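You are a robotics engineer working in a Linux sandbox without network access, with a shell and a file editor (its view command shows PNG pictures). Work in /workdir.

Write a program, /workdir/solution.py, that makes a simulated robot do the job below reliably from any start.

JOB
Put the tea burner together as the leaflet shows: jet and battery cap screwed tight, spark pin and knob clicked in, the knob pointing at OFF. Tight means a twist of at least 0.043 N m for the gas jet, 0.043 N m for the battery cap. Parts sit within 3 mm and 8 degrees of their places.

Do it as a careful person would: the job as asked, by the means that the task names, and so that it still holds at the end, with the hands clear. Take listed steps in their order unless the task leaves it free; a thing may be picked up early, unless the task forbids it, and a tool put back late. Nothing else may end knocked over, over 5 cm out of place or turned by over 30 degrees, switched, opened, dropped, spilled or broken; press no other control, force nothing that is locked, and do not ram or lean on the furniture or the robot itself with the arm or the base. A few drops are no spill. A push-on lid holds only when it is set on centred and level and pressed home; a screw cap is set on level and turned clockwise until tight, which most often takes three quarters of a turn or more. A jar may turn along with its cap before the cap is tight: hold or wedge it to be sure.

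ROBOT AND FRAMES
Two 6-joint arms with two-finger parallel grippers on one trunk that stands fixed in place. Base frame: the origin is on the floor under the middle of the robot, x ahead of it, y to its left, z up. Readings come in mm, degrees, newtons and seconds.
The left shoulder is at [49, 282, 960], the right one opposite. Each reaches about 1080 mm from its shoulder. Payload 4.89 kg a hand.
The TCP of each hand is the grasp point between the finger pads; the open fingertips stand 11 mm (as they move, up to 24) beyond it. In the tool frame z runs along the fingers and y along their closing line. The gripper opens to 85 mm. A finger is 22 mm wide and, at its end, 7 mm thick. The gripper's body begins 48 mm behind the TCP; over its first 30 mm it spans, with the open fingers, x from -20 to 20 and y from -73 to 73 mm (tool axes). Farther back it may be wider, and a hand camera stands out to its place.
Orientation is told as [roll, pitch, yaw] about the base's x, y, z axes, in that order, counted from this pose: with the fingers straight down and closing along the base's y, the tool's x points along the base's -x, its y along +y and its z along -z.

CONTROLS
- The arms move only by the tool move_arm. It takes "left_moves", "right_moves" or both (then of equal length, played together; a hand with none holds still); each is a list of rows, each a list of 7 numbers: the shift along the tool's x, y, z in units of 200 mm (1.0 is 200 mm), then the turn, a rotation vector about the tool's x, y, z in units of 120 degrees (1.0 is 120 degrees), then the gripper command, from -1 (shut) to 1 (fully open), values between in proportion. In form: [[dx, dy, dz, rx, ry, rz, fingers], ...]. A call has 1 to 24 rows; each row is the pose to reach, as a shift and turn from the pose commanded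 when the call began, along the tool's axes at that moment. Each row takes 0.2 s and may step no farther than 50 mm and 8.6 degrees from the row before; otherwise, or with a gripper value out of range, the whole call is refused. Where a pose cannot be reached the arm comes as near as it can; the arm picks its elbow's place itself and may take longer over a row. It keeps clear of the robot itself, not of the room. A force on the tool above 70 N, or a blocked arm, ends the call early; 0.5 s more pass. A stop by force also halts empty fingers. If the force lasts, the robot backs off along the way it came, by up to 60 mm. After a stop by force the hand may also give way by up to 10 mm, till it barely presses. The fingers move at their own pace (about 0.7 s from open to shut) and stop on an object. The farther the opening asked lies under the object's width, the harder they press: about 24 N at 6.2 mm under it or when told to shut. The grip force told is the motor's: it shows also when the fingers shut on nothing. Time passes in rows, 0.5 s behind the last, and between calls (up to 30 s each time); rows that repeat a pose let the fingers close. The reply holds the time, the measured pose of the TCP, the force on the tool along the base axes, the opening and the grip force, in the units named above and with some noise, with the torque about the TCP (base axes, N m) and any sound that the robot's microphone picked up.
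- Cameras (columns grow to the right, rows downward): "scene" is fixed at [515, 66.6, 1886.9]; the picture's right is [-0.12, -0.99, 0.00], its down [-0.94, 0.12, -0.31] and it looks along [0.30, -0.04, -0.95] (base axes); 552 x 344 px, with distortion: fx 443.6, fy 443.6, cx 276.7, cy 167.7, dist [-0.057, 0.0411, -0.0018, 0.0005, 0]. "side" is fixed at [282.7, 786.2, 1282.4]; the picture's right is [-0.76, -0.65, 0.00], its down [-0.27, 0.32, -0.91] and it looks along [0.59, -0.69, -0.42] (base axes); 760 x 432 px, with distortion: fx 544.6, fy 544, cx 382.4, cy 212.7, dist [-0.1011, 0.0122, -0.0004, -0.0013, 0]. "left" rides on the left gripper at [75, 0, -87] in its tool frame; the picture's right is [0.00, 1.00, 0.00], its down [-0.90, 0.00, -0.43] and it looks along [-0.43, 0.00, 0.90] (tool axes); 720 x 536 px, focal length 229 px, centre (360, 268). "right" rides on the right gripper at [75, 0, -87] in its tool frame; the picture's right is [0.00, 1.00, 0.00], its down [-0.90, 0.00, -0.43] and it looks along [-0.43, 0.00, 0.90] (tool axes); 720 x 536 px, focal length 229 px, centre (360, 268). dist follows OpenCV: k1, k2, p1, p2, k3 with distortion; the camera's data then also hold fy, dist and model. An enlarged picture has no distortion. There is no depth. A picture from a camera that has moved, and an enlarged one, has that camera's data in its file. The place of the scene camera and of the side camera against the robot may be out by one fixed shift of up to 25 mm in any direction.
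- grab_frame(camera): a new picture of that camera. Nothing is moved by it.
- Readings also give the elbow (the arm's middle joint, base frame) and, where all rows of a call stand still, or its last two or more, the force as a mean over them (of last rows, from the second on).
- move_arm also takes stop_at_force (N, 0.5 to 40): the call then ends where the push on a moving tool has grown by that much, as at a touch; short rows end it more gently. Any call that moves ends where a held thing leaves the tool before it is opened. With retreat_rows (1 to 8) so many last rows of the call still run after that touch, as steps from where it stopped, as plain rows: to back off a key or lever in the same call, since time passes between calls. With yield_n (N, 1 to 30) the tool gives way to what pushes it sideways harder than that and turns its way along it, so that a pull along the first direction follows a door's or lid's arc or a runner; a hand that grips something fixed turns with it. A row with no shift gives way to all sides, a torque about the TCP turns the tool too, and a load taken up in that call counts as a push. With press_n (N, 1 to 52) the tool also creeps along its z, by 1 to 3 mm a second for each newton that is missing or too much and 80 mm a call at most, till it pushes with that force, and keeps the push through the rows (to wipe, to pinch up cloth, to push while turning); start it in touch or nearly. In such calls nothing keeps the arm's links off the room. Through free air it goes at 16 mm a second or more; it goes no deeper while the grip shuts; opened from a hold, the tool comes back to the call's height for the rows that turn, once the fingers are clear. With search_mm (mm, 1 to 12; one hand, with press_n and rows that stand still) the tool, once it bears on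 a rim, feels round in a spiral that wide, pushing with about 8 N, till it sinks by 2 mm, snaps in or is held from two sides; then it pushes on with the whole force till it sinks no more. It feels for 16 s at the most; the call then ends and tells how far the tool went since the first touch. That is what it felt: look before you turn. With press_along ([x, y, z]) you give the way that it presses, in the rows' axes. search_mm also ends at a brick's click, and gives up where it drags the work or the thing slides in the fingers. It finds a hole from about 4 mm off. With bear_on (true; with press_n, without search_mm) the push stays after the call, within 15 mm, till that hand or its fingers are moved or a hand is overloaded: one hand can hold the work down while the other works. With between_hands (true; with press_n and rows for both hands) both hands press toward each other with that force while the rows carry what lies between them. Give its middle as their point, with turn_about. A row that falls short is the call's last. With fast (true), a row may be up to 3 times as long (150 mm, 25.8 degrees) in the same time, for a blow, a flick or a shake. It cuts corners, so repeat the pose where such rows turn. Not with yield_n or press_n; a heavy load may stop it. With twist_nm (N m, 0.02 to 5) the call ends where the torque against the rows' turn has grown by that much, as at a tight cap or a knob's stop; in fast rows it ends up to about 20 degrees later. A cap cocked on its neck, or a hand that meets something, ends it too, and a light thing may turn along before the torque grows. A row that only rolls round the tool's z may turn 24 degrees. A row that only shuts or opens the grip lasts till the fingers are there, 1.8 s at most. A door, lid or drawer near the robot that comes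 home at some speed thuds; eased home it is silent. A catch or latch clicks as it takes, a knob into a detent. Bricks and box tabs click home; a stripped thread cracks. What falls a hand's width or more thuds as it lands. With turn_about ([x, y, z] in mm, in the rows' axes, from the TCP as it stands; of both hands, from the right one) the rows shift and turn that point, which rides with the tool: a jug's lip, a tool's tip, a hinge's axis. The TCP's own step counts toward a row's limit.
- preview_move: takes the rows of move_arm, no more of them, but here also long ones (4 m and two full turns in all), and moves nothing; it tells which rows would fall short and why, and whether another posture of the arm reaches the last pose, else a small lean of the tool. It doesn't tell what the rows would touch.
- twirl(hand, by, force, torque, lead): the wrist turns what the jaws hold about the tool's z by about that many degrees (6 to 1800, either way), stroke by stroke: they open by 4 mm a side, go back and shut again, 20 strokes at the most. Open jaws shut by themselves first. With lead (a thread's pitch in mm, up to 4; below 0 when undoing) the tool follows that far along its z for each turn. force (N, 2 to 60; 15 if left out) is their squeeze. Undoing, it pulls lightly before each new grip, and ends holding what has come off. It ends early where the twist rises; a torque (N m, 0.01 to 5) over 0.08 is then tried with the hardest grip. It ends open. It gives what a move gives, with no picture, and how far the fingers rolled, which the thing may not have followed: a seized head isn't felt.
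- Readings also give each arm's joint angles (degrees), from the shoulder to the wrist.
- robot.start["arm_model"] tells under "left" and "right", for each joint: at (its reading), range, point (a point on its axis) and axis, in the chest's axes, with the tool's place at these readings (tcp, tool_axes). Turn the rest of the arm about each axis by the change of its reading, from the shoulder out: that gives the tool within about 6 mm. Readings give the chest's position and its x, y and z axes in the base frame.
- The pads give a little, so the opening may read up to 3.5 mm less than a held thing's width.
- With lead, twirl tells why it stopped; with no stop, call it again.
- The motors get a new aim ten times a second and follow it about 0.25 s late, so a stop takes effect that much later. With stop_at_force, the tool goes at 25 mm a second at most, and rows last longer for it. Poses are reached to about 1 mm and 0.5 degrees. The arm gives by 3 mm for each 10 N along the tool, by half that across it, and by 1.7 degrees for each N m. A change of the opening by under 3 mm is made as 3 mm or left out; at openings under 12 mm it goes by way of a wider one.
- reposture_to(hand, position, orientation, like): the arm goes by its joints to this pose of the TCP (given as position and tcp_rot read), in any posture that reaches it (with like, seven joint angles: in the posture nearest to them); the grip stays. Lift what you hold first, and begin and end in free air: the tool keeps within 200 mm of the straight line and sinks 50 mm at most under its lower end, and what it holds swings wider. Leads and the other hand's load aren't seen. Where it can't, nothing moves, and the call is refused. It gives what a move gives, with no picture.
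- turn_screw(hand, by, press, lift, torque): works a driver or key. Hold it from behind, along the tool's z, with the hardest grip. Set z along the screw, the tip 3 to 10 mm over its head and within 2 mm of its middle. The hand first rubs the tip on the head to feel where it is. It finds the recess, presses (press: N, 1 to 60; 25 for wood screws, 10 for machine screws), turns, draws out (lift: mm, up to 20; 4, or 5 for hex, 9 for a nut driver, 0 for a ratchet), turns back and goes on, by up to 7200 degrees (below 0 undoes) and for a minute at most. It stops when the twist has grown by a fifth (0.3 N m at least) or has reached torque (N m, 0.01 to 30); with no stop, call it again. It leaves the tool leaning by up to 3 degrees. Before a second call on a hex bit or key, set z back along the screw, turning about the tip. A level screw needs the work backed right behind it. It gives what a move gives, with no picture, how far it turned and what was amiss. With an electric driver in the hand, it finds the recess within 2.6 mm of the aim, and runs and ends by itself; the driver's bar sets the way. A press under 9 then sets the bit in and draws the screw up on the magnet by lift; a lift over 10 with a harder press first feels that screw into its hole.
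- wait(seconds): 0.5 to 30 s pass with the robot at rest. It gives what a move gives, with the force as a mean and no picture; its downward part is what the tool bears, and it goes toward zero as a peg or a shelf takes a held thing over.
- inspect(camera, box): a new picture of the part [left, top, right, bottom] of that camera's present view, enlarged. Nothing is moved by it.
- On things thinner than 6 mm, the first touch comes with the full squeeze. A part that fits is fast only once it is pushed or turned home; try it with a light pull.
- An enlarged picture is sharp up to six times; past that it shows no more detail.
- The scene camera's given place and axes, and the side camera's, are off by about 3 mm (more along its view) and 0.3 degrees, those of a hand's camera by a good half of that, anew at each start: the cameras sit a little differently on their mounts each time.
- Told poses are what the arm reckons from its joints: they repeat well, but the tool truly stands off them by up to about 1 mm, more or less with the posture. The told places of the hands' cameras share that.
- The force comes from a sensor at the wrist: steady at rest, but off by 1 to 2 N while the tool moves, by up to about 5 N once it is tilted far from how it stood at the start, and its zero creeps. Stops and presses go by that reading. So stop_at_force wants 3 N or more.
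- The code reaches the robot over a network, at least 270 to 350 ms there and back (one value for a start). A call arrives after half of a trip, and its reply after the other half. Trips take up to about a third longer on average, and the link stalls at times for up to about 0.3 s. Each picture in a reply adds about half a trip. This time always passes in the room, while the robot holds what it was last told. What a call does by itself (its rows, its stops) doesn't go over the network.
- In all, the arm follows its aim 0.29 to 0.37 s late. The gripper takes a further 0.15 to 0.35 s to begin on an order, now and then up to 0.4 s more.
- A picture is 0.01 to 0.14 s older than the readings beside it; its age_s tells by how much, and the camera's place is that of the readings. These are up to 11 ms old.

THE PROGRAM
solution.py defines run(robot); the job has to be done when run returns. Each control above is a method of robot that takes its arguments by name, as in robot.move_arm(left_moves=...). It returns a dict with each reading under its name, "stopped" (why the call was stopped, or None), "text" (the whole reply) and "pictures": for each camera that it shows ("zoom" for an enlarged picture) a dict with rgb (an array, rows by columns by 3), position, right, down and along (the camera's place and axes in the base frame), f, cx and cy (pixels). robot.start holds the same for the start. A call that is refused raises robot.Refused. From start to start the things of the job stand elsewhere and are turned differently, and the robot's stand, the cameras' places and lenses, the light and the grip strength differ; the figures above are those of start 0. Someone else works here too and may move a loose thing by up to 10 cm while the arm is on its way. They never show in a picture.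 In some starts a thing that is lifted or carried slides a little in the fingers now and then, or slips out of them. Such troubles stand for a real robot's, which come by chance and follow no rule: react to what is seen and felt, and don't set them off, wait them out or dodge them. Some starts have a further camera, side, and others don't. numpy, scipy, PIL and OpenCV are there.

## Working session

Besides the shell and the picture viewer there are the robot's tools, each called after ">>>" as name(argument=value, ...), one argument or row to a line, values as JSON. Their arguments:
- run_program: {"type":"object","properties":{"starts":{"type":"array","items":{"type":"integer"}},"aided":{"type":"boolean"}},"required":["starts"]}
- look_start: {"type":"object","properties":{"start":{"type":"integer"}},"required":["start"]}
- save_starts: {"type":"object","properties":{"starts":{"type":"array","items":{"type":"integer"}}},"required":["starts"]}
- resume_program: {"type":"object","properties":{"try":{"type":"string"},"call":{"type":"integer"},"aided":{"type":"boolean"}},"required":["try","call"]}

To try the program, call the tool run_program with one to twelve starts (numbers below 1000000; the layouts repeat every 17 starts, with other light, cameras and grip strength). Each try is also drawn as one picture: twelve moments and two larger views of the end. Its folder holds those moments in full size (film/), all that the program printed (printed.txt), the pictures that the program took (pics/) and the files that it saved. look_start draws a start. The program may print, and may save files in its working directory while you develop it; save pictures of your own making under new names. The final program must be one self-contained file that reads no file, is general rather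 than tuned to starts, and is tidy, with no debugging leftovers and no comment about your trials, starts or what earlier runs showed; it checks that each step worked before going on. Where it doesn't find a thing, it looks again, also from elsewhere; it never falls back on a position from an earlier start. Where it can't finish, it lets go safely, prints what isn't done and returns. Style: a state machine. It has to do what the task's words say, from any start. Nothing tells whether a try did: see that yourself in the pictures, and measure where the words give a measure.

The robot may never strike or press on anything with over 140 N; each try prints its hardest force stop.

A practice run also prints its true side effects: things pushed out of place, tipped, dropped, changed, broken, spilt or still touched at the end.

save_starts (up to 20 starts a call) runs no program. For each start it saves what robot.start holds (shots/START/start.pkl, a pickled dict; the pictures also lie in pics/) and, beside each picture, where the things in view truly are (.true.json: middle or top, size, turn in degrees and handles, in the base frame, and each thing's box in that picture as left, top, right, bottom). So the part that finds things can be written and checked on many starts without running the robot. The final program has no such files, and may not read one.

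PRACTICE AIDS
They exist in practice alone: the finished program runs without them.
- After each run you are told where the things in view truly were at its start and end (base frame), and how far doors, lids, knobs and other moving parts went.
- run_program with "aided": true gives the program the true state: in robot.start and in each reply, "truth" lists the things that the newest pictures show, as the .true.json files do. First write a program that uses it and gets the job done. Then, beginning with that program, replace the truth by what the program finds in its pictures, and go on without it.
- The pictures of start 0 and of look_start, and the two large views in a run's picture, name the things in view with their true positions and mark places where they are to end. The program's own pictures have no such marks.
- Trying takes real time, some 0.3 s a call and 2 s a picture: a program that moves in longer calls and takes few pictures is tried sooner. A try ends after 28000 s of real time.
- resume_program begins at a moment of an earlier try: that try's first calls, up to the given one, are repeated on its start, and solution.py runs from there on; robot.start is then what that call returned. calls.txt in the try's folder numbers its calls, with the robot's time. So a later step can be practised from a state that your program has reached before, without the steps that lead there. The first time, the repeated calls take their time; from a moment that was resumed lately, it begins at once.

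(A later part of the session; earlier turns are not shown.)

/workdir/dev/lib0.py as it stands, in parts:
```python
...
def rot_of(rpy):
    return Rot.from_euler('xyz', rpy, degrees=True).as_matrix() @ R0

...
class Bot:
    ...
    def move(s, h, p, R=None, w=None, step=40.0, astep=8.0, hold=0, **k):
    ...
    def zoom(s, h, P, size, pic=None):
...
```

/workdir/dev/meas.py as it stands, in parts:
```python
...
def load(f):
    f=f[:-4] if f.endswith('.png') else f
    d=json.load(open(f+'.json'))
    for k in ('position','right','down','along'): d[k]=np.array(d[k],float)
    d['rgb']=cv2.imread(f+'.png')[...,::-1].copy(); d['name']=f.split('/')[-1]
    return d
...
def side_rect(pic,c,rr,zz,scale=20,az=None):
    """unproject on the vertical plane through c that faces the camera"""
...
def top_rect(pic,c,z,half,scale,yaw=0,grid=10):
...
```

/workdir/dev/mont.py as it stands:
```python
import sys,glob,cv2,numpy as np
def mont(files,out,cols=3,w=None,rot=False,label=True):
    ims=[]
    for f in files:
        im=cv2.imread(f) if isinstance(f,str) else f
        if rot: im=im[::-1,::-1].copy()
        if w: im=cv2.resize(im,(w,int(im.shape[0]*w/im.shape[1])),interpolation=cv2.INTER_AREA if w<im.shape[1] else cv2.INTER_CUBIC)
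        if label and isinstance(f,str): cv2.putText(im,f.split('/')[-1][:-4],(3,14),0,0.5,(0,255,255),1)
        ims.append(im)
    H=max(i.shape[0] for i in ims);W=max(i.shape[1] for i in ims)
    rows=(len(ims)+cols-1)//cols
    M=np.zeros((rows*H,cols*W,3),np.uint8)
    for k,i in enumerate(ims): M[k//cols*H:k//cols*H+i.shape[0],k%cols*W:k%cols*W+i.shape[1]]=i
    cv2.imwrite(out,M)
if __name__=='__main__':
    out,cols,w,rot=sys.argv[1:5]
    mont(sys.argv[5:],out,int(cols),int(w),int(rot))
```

```bash
cd /workdir/dev; cat > kin0.py <<'E'
import numpy as np, pickle
from lib0 import *
for s in (0,5):
  st=pickle.load(open(f'/workdir/shots/{s}/start.pkl','rb'))
  for h in ('left','right'):
    m=st['arm_model'][h]; P=np.array(m['point']);A=np.array(m['axis']);t=np.array(m['tcp'])
    e=A[1]
    pl=lambda v:v-e*(v@e)
    print(h,m['at'],'upper',np.linalg.norm(pl(P[3]-P[1])),'fore',np.linalg.norm(pl(P[4]-P[3])),'d4',(P[6]-P[0])@e,'d5',(P[6]-P[4])@A[5],'d6',(t-P[6])@np.array(m['tool_axes'])[2], pl(P[1]-P[0]), (P[3]-P[0])@e,(P[4]-P[0])@e)
E
python3 kin0.py; cd /workdir/runs/006_start1/pics;python3 /workdir/dev/mont.py /tmp/a.png 2 720 1 002_right.png 029_right.png
```

```text
left [4.39, -3.84, 0.0, 107.44, 103.6, 89.99, 4.38] upper 424.9504198617174 fore 391.99369535025596 d4 -134.07543 d5 100.00295 d6 142.10000000000002 [-0.04209271  0.01162561  0.        ] -6.996930000000011 -7.049900000000002
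right [9.28, 7.37, 0.0, 99.45, 106.87, 90.02, 9.27] upper 425.0192361118132 fore 391.9718095968526 d4 133.98844 d5 -99.99831999999995 d6 142.1002 [-0.0385402  -0.00480271  0.        ] 6.993819999999989 6.971879999999988
left [0.25, 12.84, 0.0, 84.9, 97.74, 90.0, 0.27] upper 425.0215712222946 fore 391.9761343751937 d4 -134.03788000000003 d5 100.061 d6 142.10000000000002 [0.00721162 0.00264    0.        ] -6.9846399999999775 -6.975680000000023
right [-2.54, 17.24, 0.0, 82.33, 99.58, 90.0, -2.55] upper 425.01547835909 fore 391.9396121152013 d4 134.06617 d5 -100.04767000000002 d6 142.10000000000002 [-0.01483222  0.00570233  0.        ] 6.989259999999977 7.0105900000000085
```

View /tmp/a.png

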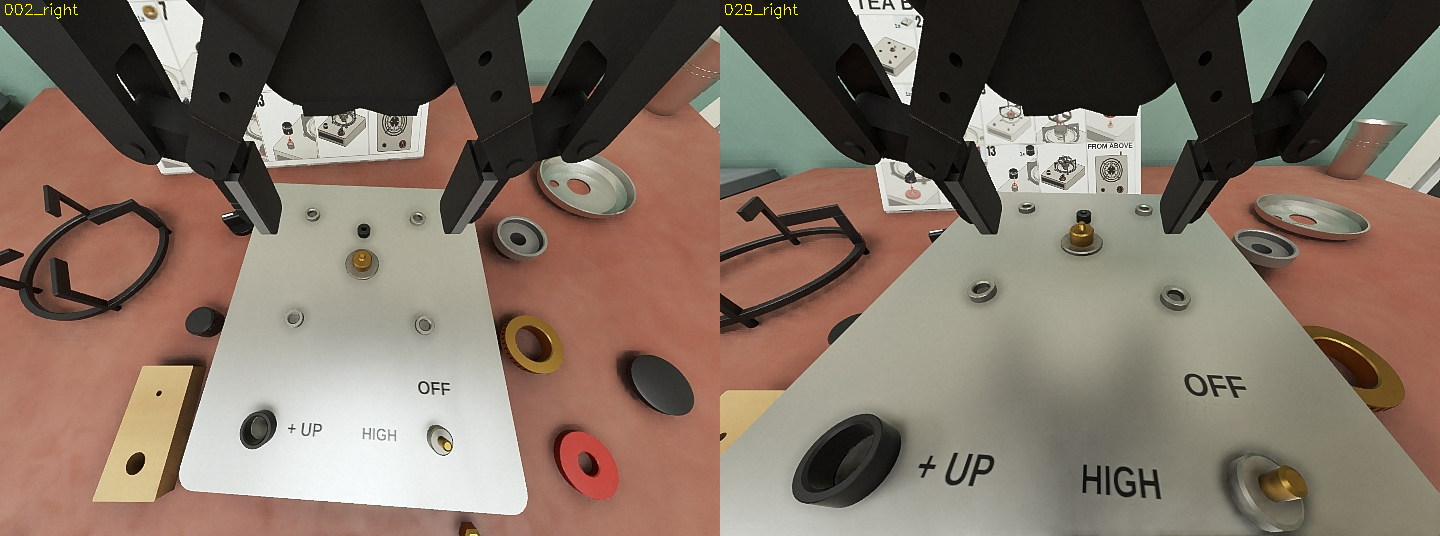

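```bash
cd /workdir/dev; cat > m2.py <<'E'
from meas import *
z=lambda n:load('/workdir/runs/004_start0/pics/%03d_zoom'%n)
ims=[top_rect(z(16),[853,-374],742,70,4.5,-171+90),top_rect(z(16),[853,-374],756,70,4.5,-171+90),top_rect(z(54),[1040,400],804,90,3.5,46),top_rect(z(54),[1040,400],758,90,3.5,46),top_rect(z(60),[858,390],761,60,5.25,-70),top_rect(z(84),[743,254],762,60,5.25,-11)]
mont(ims,'/tmp/a.png',3)
E
python3 m2.py
```

```text
(no output)
```

View /tmp/a.png

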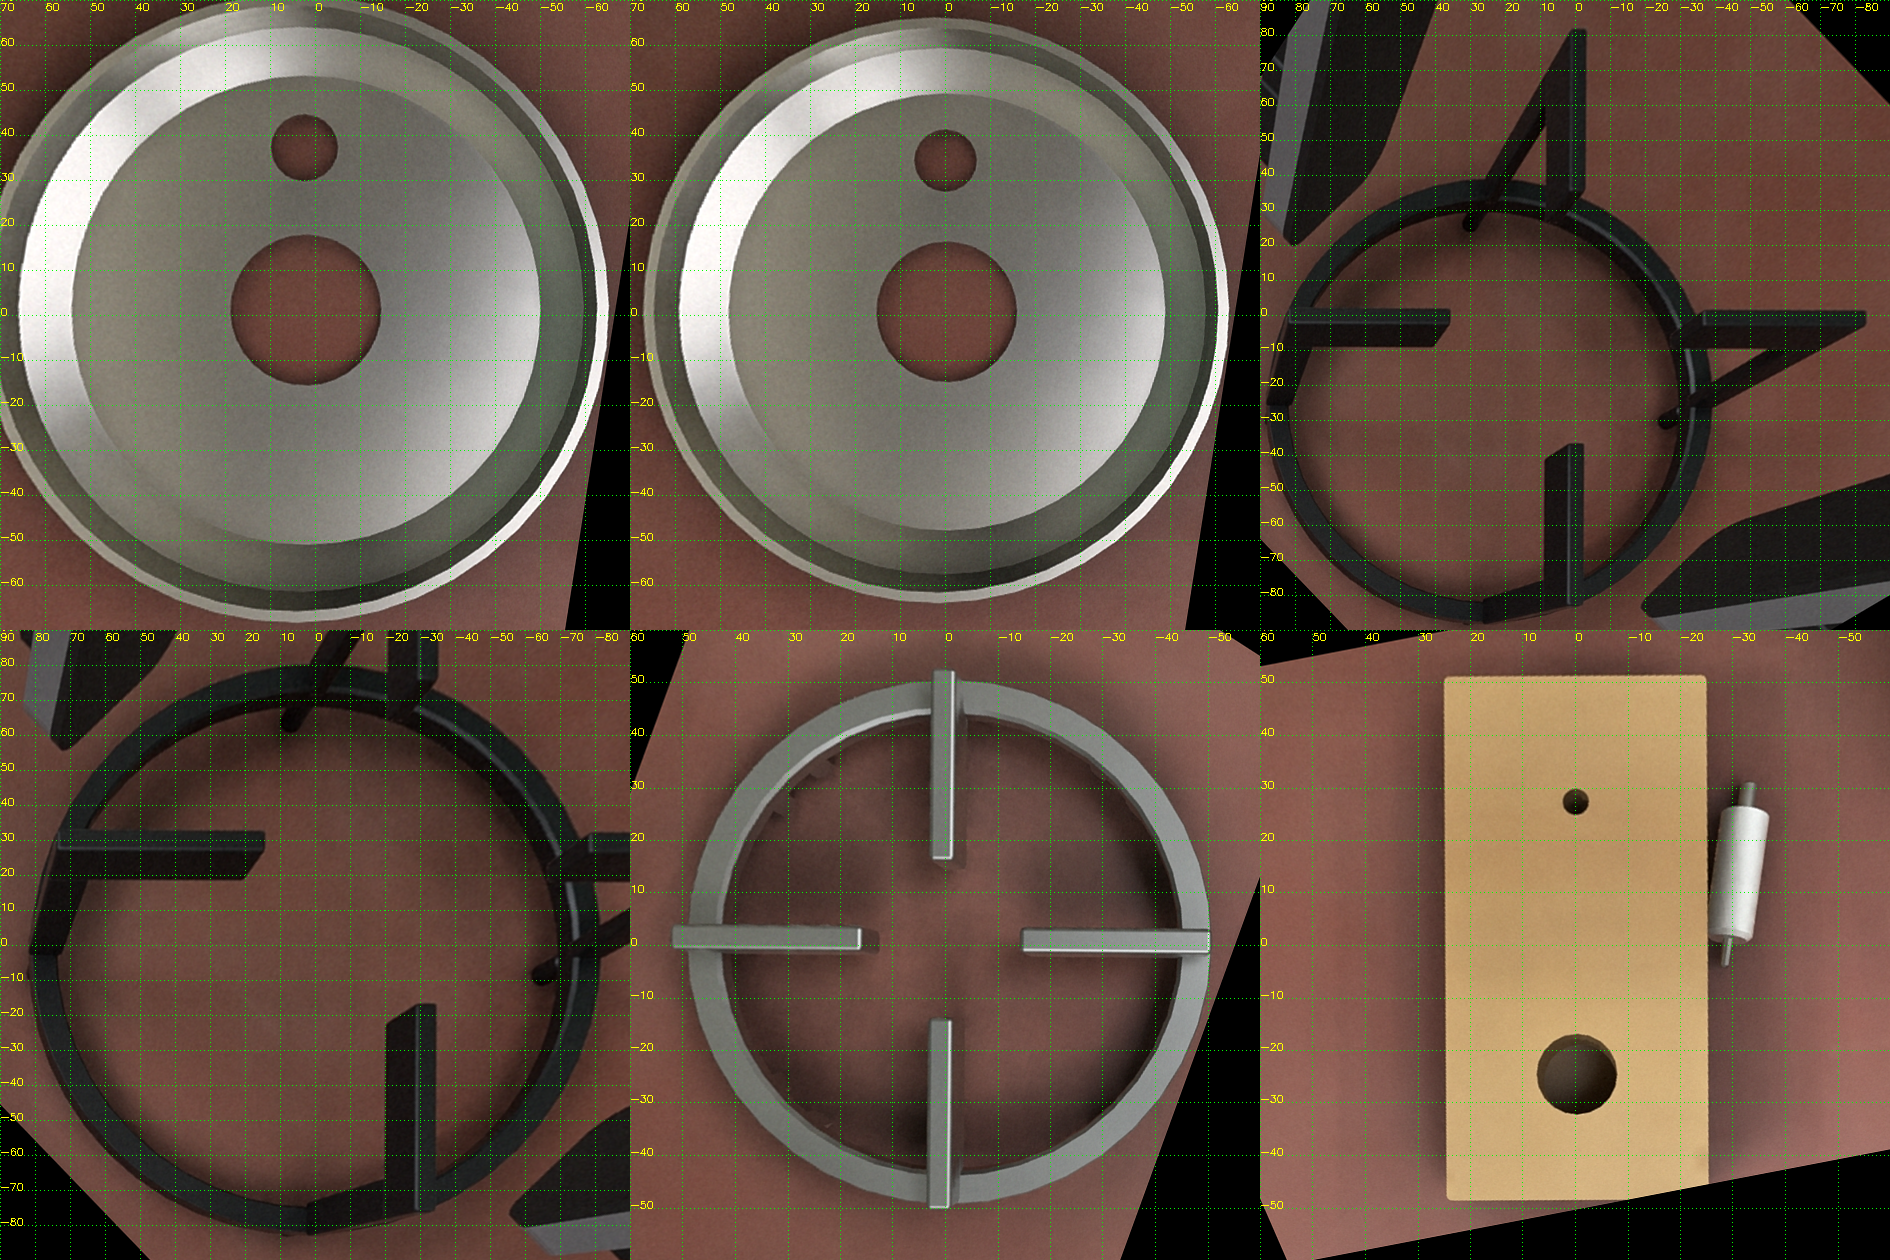

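```bash
cd /workdir/dev; cat > e4.py <<'E'
def run(robot):
    b = Bot(robot)
    T = {t['name']: t for t in robot.start['truth']}
    s11 = abs(T['tea burner body']['centre'][1] + 99) < 3
    if s11:
        jobs = [('right', 'burner cup'), ('right', 'flame ring'), ('right', 'knob collar'), ('left', 'tea pan trivet'), ('left', 'pan support')]
    else:
        jobs = [('right', 'burner cap'), ('right', 'gas jet'), ('right', 'drip ring'), ('right', 'battery'), ('left', 'spark pin'), ('left', 'pan support'), ('left', 'battery cap'), ('left', 'gas knob')]
    for h, n in jobs:
        c = np.array(T[n]['centre']); sz = max(T[n]['size']) * 1.0
        dy = {'pan support': 120, 'battery cap': 110, 'gas knob': 110, 'drip ring': -70}.get(n, 0)
        b.move(h, [580, c[1] + dy, 900], rot_of([0, -60, 0]))
        r = b.move(h, [590, c[1] + dy, 785], rot_of([0, -65, 0]), hold=2)
        print(n, r[h + '_position'], r['stopped'])
        b.zoom(h, c, sz)
        b.move(h, [580, c[1] + dy, 860], rot_of([0, -60, 0]))
        if n == 'battery': b.move(h, [580, -300, 900], rot_of([0, -60, 0]))
E
cat lib0.py e4.py > ../solution.py
```

```text
(no output)
```

>>> run_program(
  starts=[11,12],
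  aided=true,
)

```text
start 11: the program ran to its end; ended at 33 s after 20 calls; force stops 0; side effects: none; picture: runs/007_start11/film.png
truly, at the start (base frame, mm): tea burner body middle [845.0, -99.0, 785.0], turned -87.0 degrees; drip ring middle [901.0, -468.0, 748.0], turned 85.0 degrees; burner cup middle [746.0, -293.0, 756.0], turned -15.0 degrees; flame ring middle [725.0, -478.0, 748.0], turned -28.0 degrees; burner cap middle [885.0, -307.0, 746.0], turned -88.0 degrees; pan support middle [863.0, 255.0, 772.0], turned 3.0 degrees; tea pan trivet middle [682.0, 225.0, 750.0], turned -123.0 degrees; knob collar middle [709.0, -571.0, 744.0], turned -168.0 degrees; battery middle [712.0, 110.0, 765.0], turned -10.0 degrees; gas jet middle [754.0, -379.0, 746.0], turned 147.0 degrees; spark pin middle [737.0, 111.0, 745.0], turned 75.0 degrees; gas knob middle [1049.0, 66.0, 753.0], turned -161.0 degrees; battery cap middle [822.0, 108.0, 752.0], turned -134.0 degrees; parts block middle [705.0, 78.0, 751.0], turned -93.0 degrees
truly, at the end (base frame, mm): tea burner body middle [845.0, -99.0, 785.0], turned -87.0 degrees; drip ring middle [901.0, -468.0, 748.0], turned 85.0 degrees; burner cup middle [746.0, -293.0, 756.0], turned -15.0 degrees; flame ring middle [725.0, -478.0, 748.0], turned -28.0 degrees; burner cap middle [885.0, -307.0, 746.0], turned -88.0 degrees; pan support middle [863.0, 255.0, 772.0], turned 3.0 degrees; tea pan trivet middle [682.0, 225.0, 750.0], turned -123.0 degrees; knob collar middle [709.0, -571.0, 744.0], turned -168.0 degrees; battery middle [712.0, 110.0, 765.0], turned -10.0 degrees; gas jet middle [754.0, -379.0, 746.0], turned 147.0 degrees; spark pin middle [737.0, 111.0, 745.0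], turned 75.0 degrees; gas knob middle [1049.0, 66.0, 753.0], turned -161.0 degrees; battery cap middle [822.0, 108.0, 752.0], turned -134.0 degrees; parts block middle [705.0, 78.0, 751.0], turned -93.0 degrees
burner cup [590.1, -293.5, 785.2] None
flame ring [590.2, -477.9, 785.0] None
knob collar [590.2, -572.1, 785.0] None
tea pan trivet [590.0, 225.4, 785.0] None
pan support [589.7, 375.0, 784.8] None

start 12: the program ran to its end; ended at 51 s after 33 calls; force stops 0; side effects: none; picture: runs/007_start12/film.png
truly, at the start (base frame, mm): tea burner body middle [857.0, -69.0, 785.0], turned -94.0 degrees; drip ring middle [870.0, -437.0, 748.0], turned -43.0 degrees; burner cup middle [947.0, -272.0, 756.0], turned -141.0 degrees; flame ring middle [791.0, -262.0, 748.0], turned -178.0 degrees; burner cap middle [697.0, -300.0, 746.0], turned -59.0 degrees; pan support middle [976.0, 346.0, 772.0], turned 126.0 degrees; tea pan trivet middle [780.0, 354.0, 750.0], turned 108.0 degrees; knob collar middle [698.0, -430.0, 744.0], turned 77.0 degrees; battery middle [676.0, -27.0, 765.0], turned -93.0 degrees; gas jet middle [660.0, -228.0, 746.0], turned -51.0 degrees; spark pin middle [768.0, 189.0, 745.0], turned 81.0 degrees; gas knob middle [968.0, 153.0, 753.0], turned -2.0 degrees; battery cap middle [905.0, 117.0, 752.0], turned 34.0 degrees; parts block middle [725.0, 130.0, 751.0], turned -90.0 degrees
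truly, at the end (base frame, mm): tea burner body middle [857.0, -69.0, 785.0], turned -94.0 degrees; drip ring middle [870.0, -437.0, 748.0], turned -43.0 degrees; burner cup middle [947.0, -272.0, 756.0], turned -141.0 degrees; flame ring middle [791.0, -262.0, 748.0], turned -178.0 degrees; burner cap middle [697.0, -300.0, 746.0], turned -59.0 degrees; pan support middle [976.0, 346.0, 772.0], turned 126.0 degrees; tea pan trivet middle [780.0, 354.0, 750.0], turned 108.0 degrees; knob collar middle [698.0, -430.0, 744.0], turned 77.0 degrees; battery middle [676.0, -27.0, 765.0], turned -93.0 degrees; gas jet middle [660.0, -228.0, 746.0], turned -51.0 degrees; spark pin middle [768.0, 189.0, 745.0], turned 81.0 degrees; gas knob middle [968.0, 153.0, 753.0], turned -2.0 degrees; battery cap middle [905.0, 117.0, 752.0], turned 34.0 degrees; parts block middle [725.0, 130.0, 751.0], turned -90.0 degrees
burner cap [590.1, -300.1, 784.7] None
gas jet [589.3, -228.2, 784.6] None
drip ring [589.8, -507.1, 784.5] None
battery [589.3, -27.6, 784.5] None
spark pin [590.3, 189.3, 784.7] None
pan support [589.7, 466.0, 785.1] None
battery cap [589.8, 226.9, 785.0] None
gas knob [589.5, 262.8, 784.8] None
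```

```bash
cd /workdir/runs/; ls;  python3 /workdir/dev/mont.py /tmp/a.png 4 480 1 *_start11/pics/*zoom.png *_start12/pics/*zoom.png
```

```text
002_start0
003_start0
004_start0
006_start1
007_start11
007_start12
```

View /tmp/a.png

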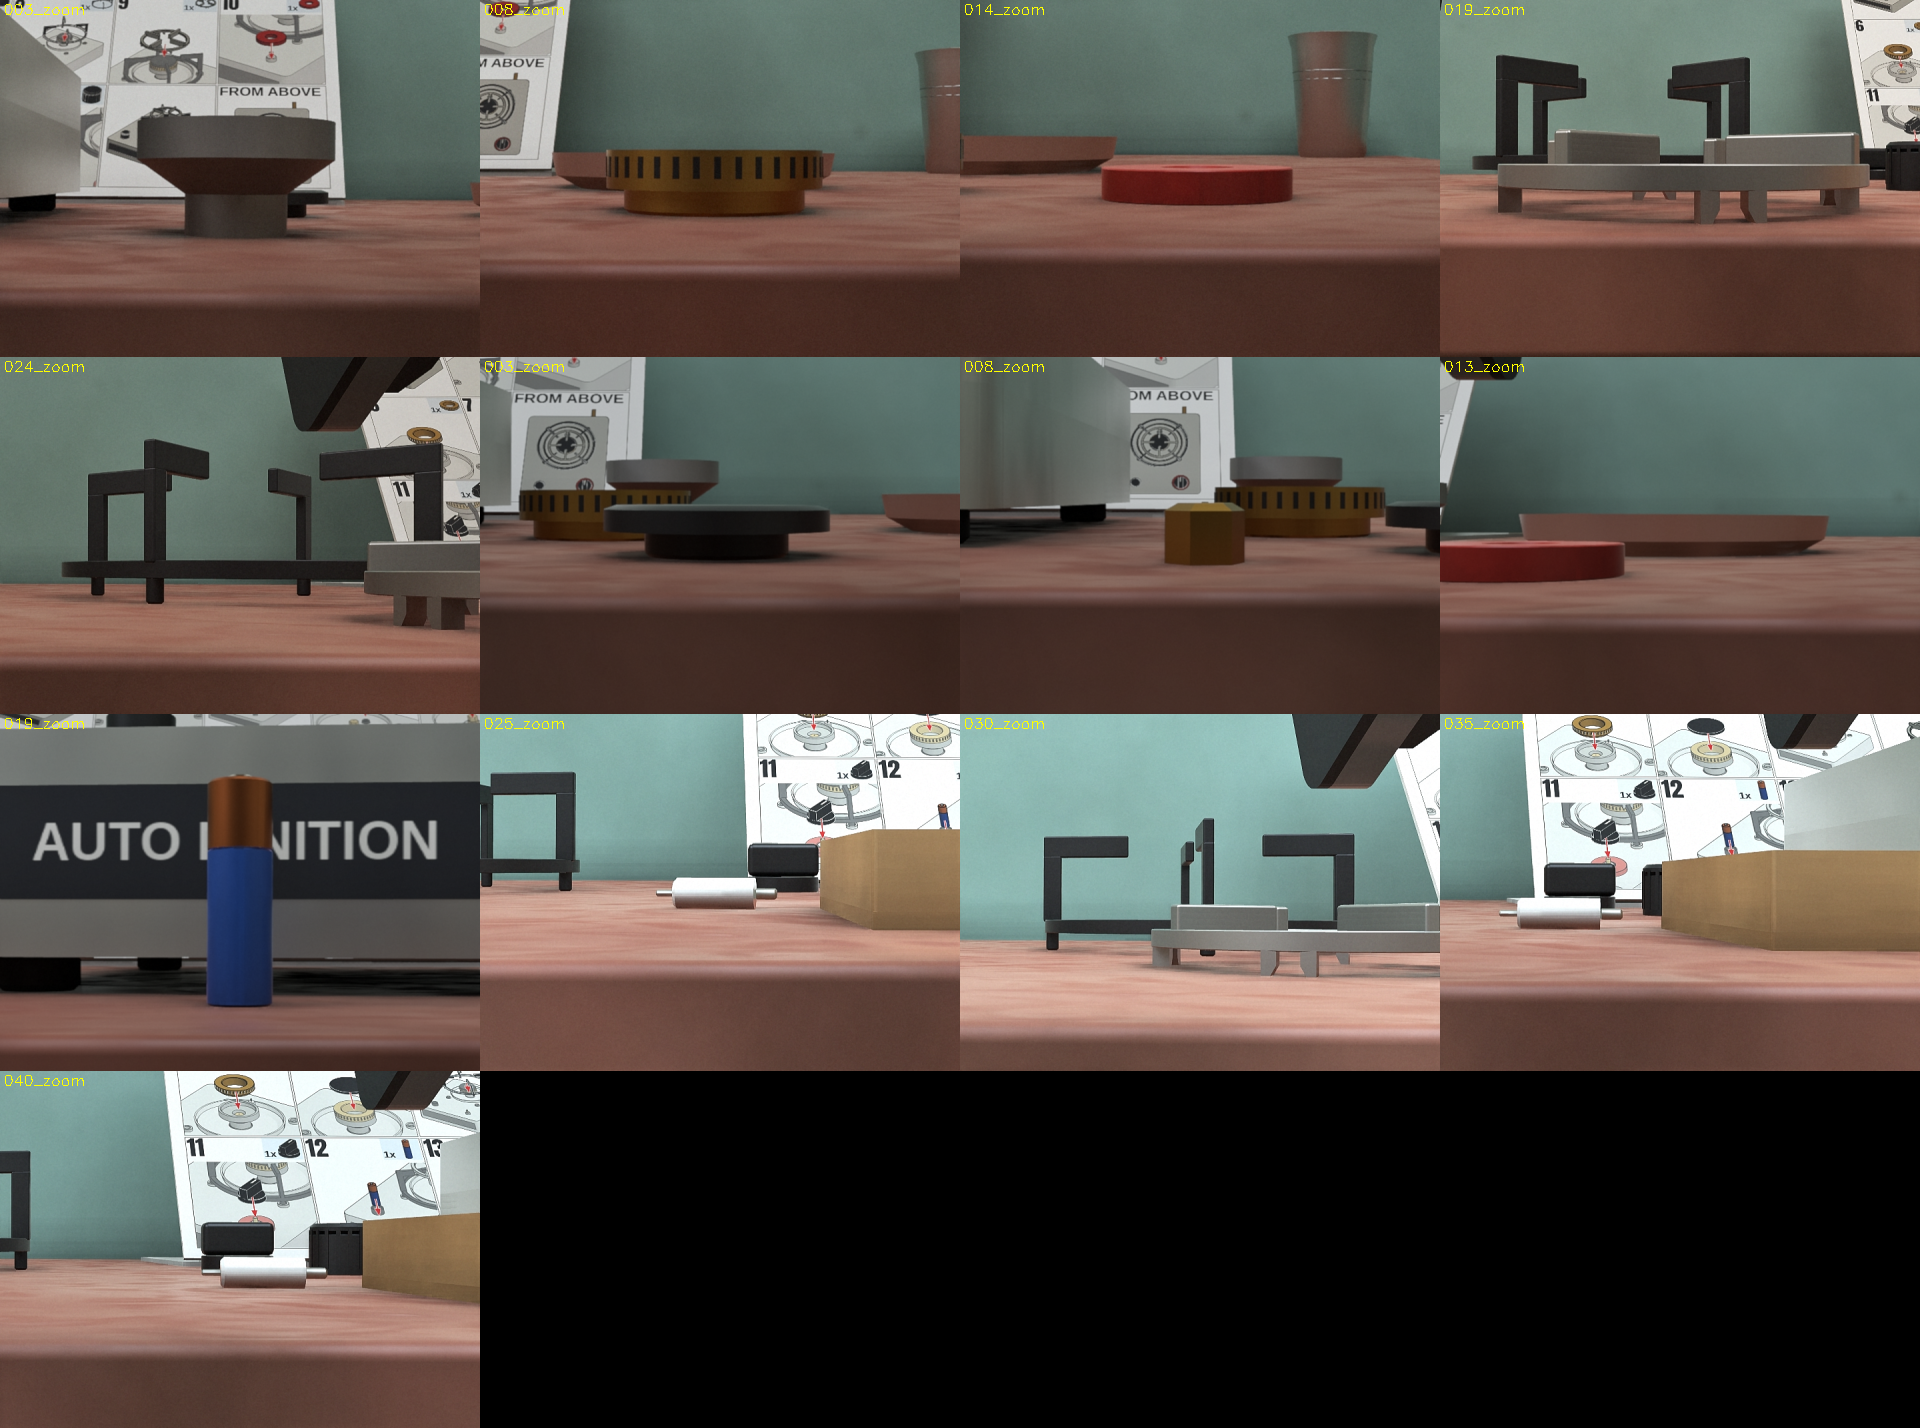

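```bash
cd /workdir/dev; cat > m3.py <<'E'
from meas import *
a=lambda n:load('/workdir/runs/007_start11/pics/%03d_zoom'%n)
b=lambda n:load('/workdir/runs/007_start12/pics/%03d_zoom'%n)
def sr(pic,c,rr,h,az=None):
    sc=320/rr
    im=side_rect(pic,c,rr,(737,740+h),sc,az)[...,::-1].copy()
    im=np.clip(im*1.5,0,255).astype(np.uint8)
    g=5 if rr<45 else 10
    for r in np.arange(-int(rr/g)*g,rr,g):
        k=int(round((r+rr)*sc)); im[::4,k]=(0,255,0); cv2.putText(im,'%g'%r,(k,10),0,.35,(0,255,255))
    for z in np.arange(0,h,g):
        k=int(round((h-z)*sc)); im[k,::4]=(0,255,0); cv2.putText(im,'%g'%z,(0,k),0,.35,(0,255,255))
    return im
ims=[sr(a(3),[746,-293],35,38),sr(a(8),[725,-478],35,25),sr(b(3),[697,-300],35,25),sr(b(8),[660,-228],15,16),sr(b(13),[870,-437],70,30),sr(b(25),[768,189],25,20),sr(b(30),[976,346],90,70),sr(a(19),[682,225],55,30),sr(b(40),[968,153],30,30)]
mont(ims,'/tmp/a.png',3)
E
python3 m3.py
```

```text
(no output)
```

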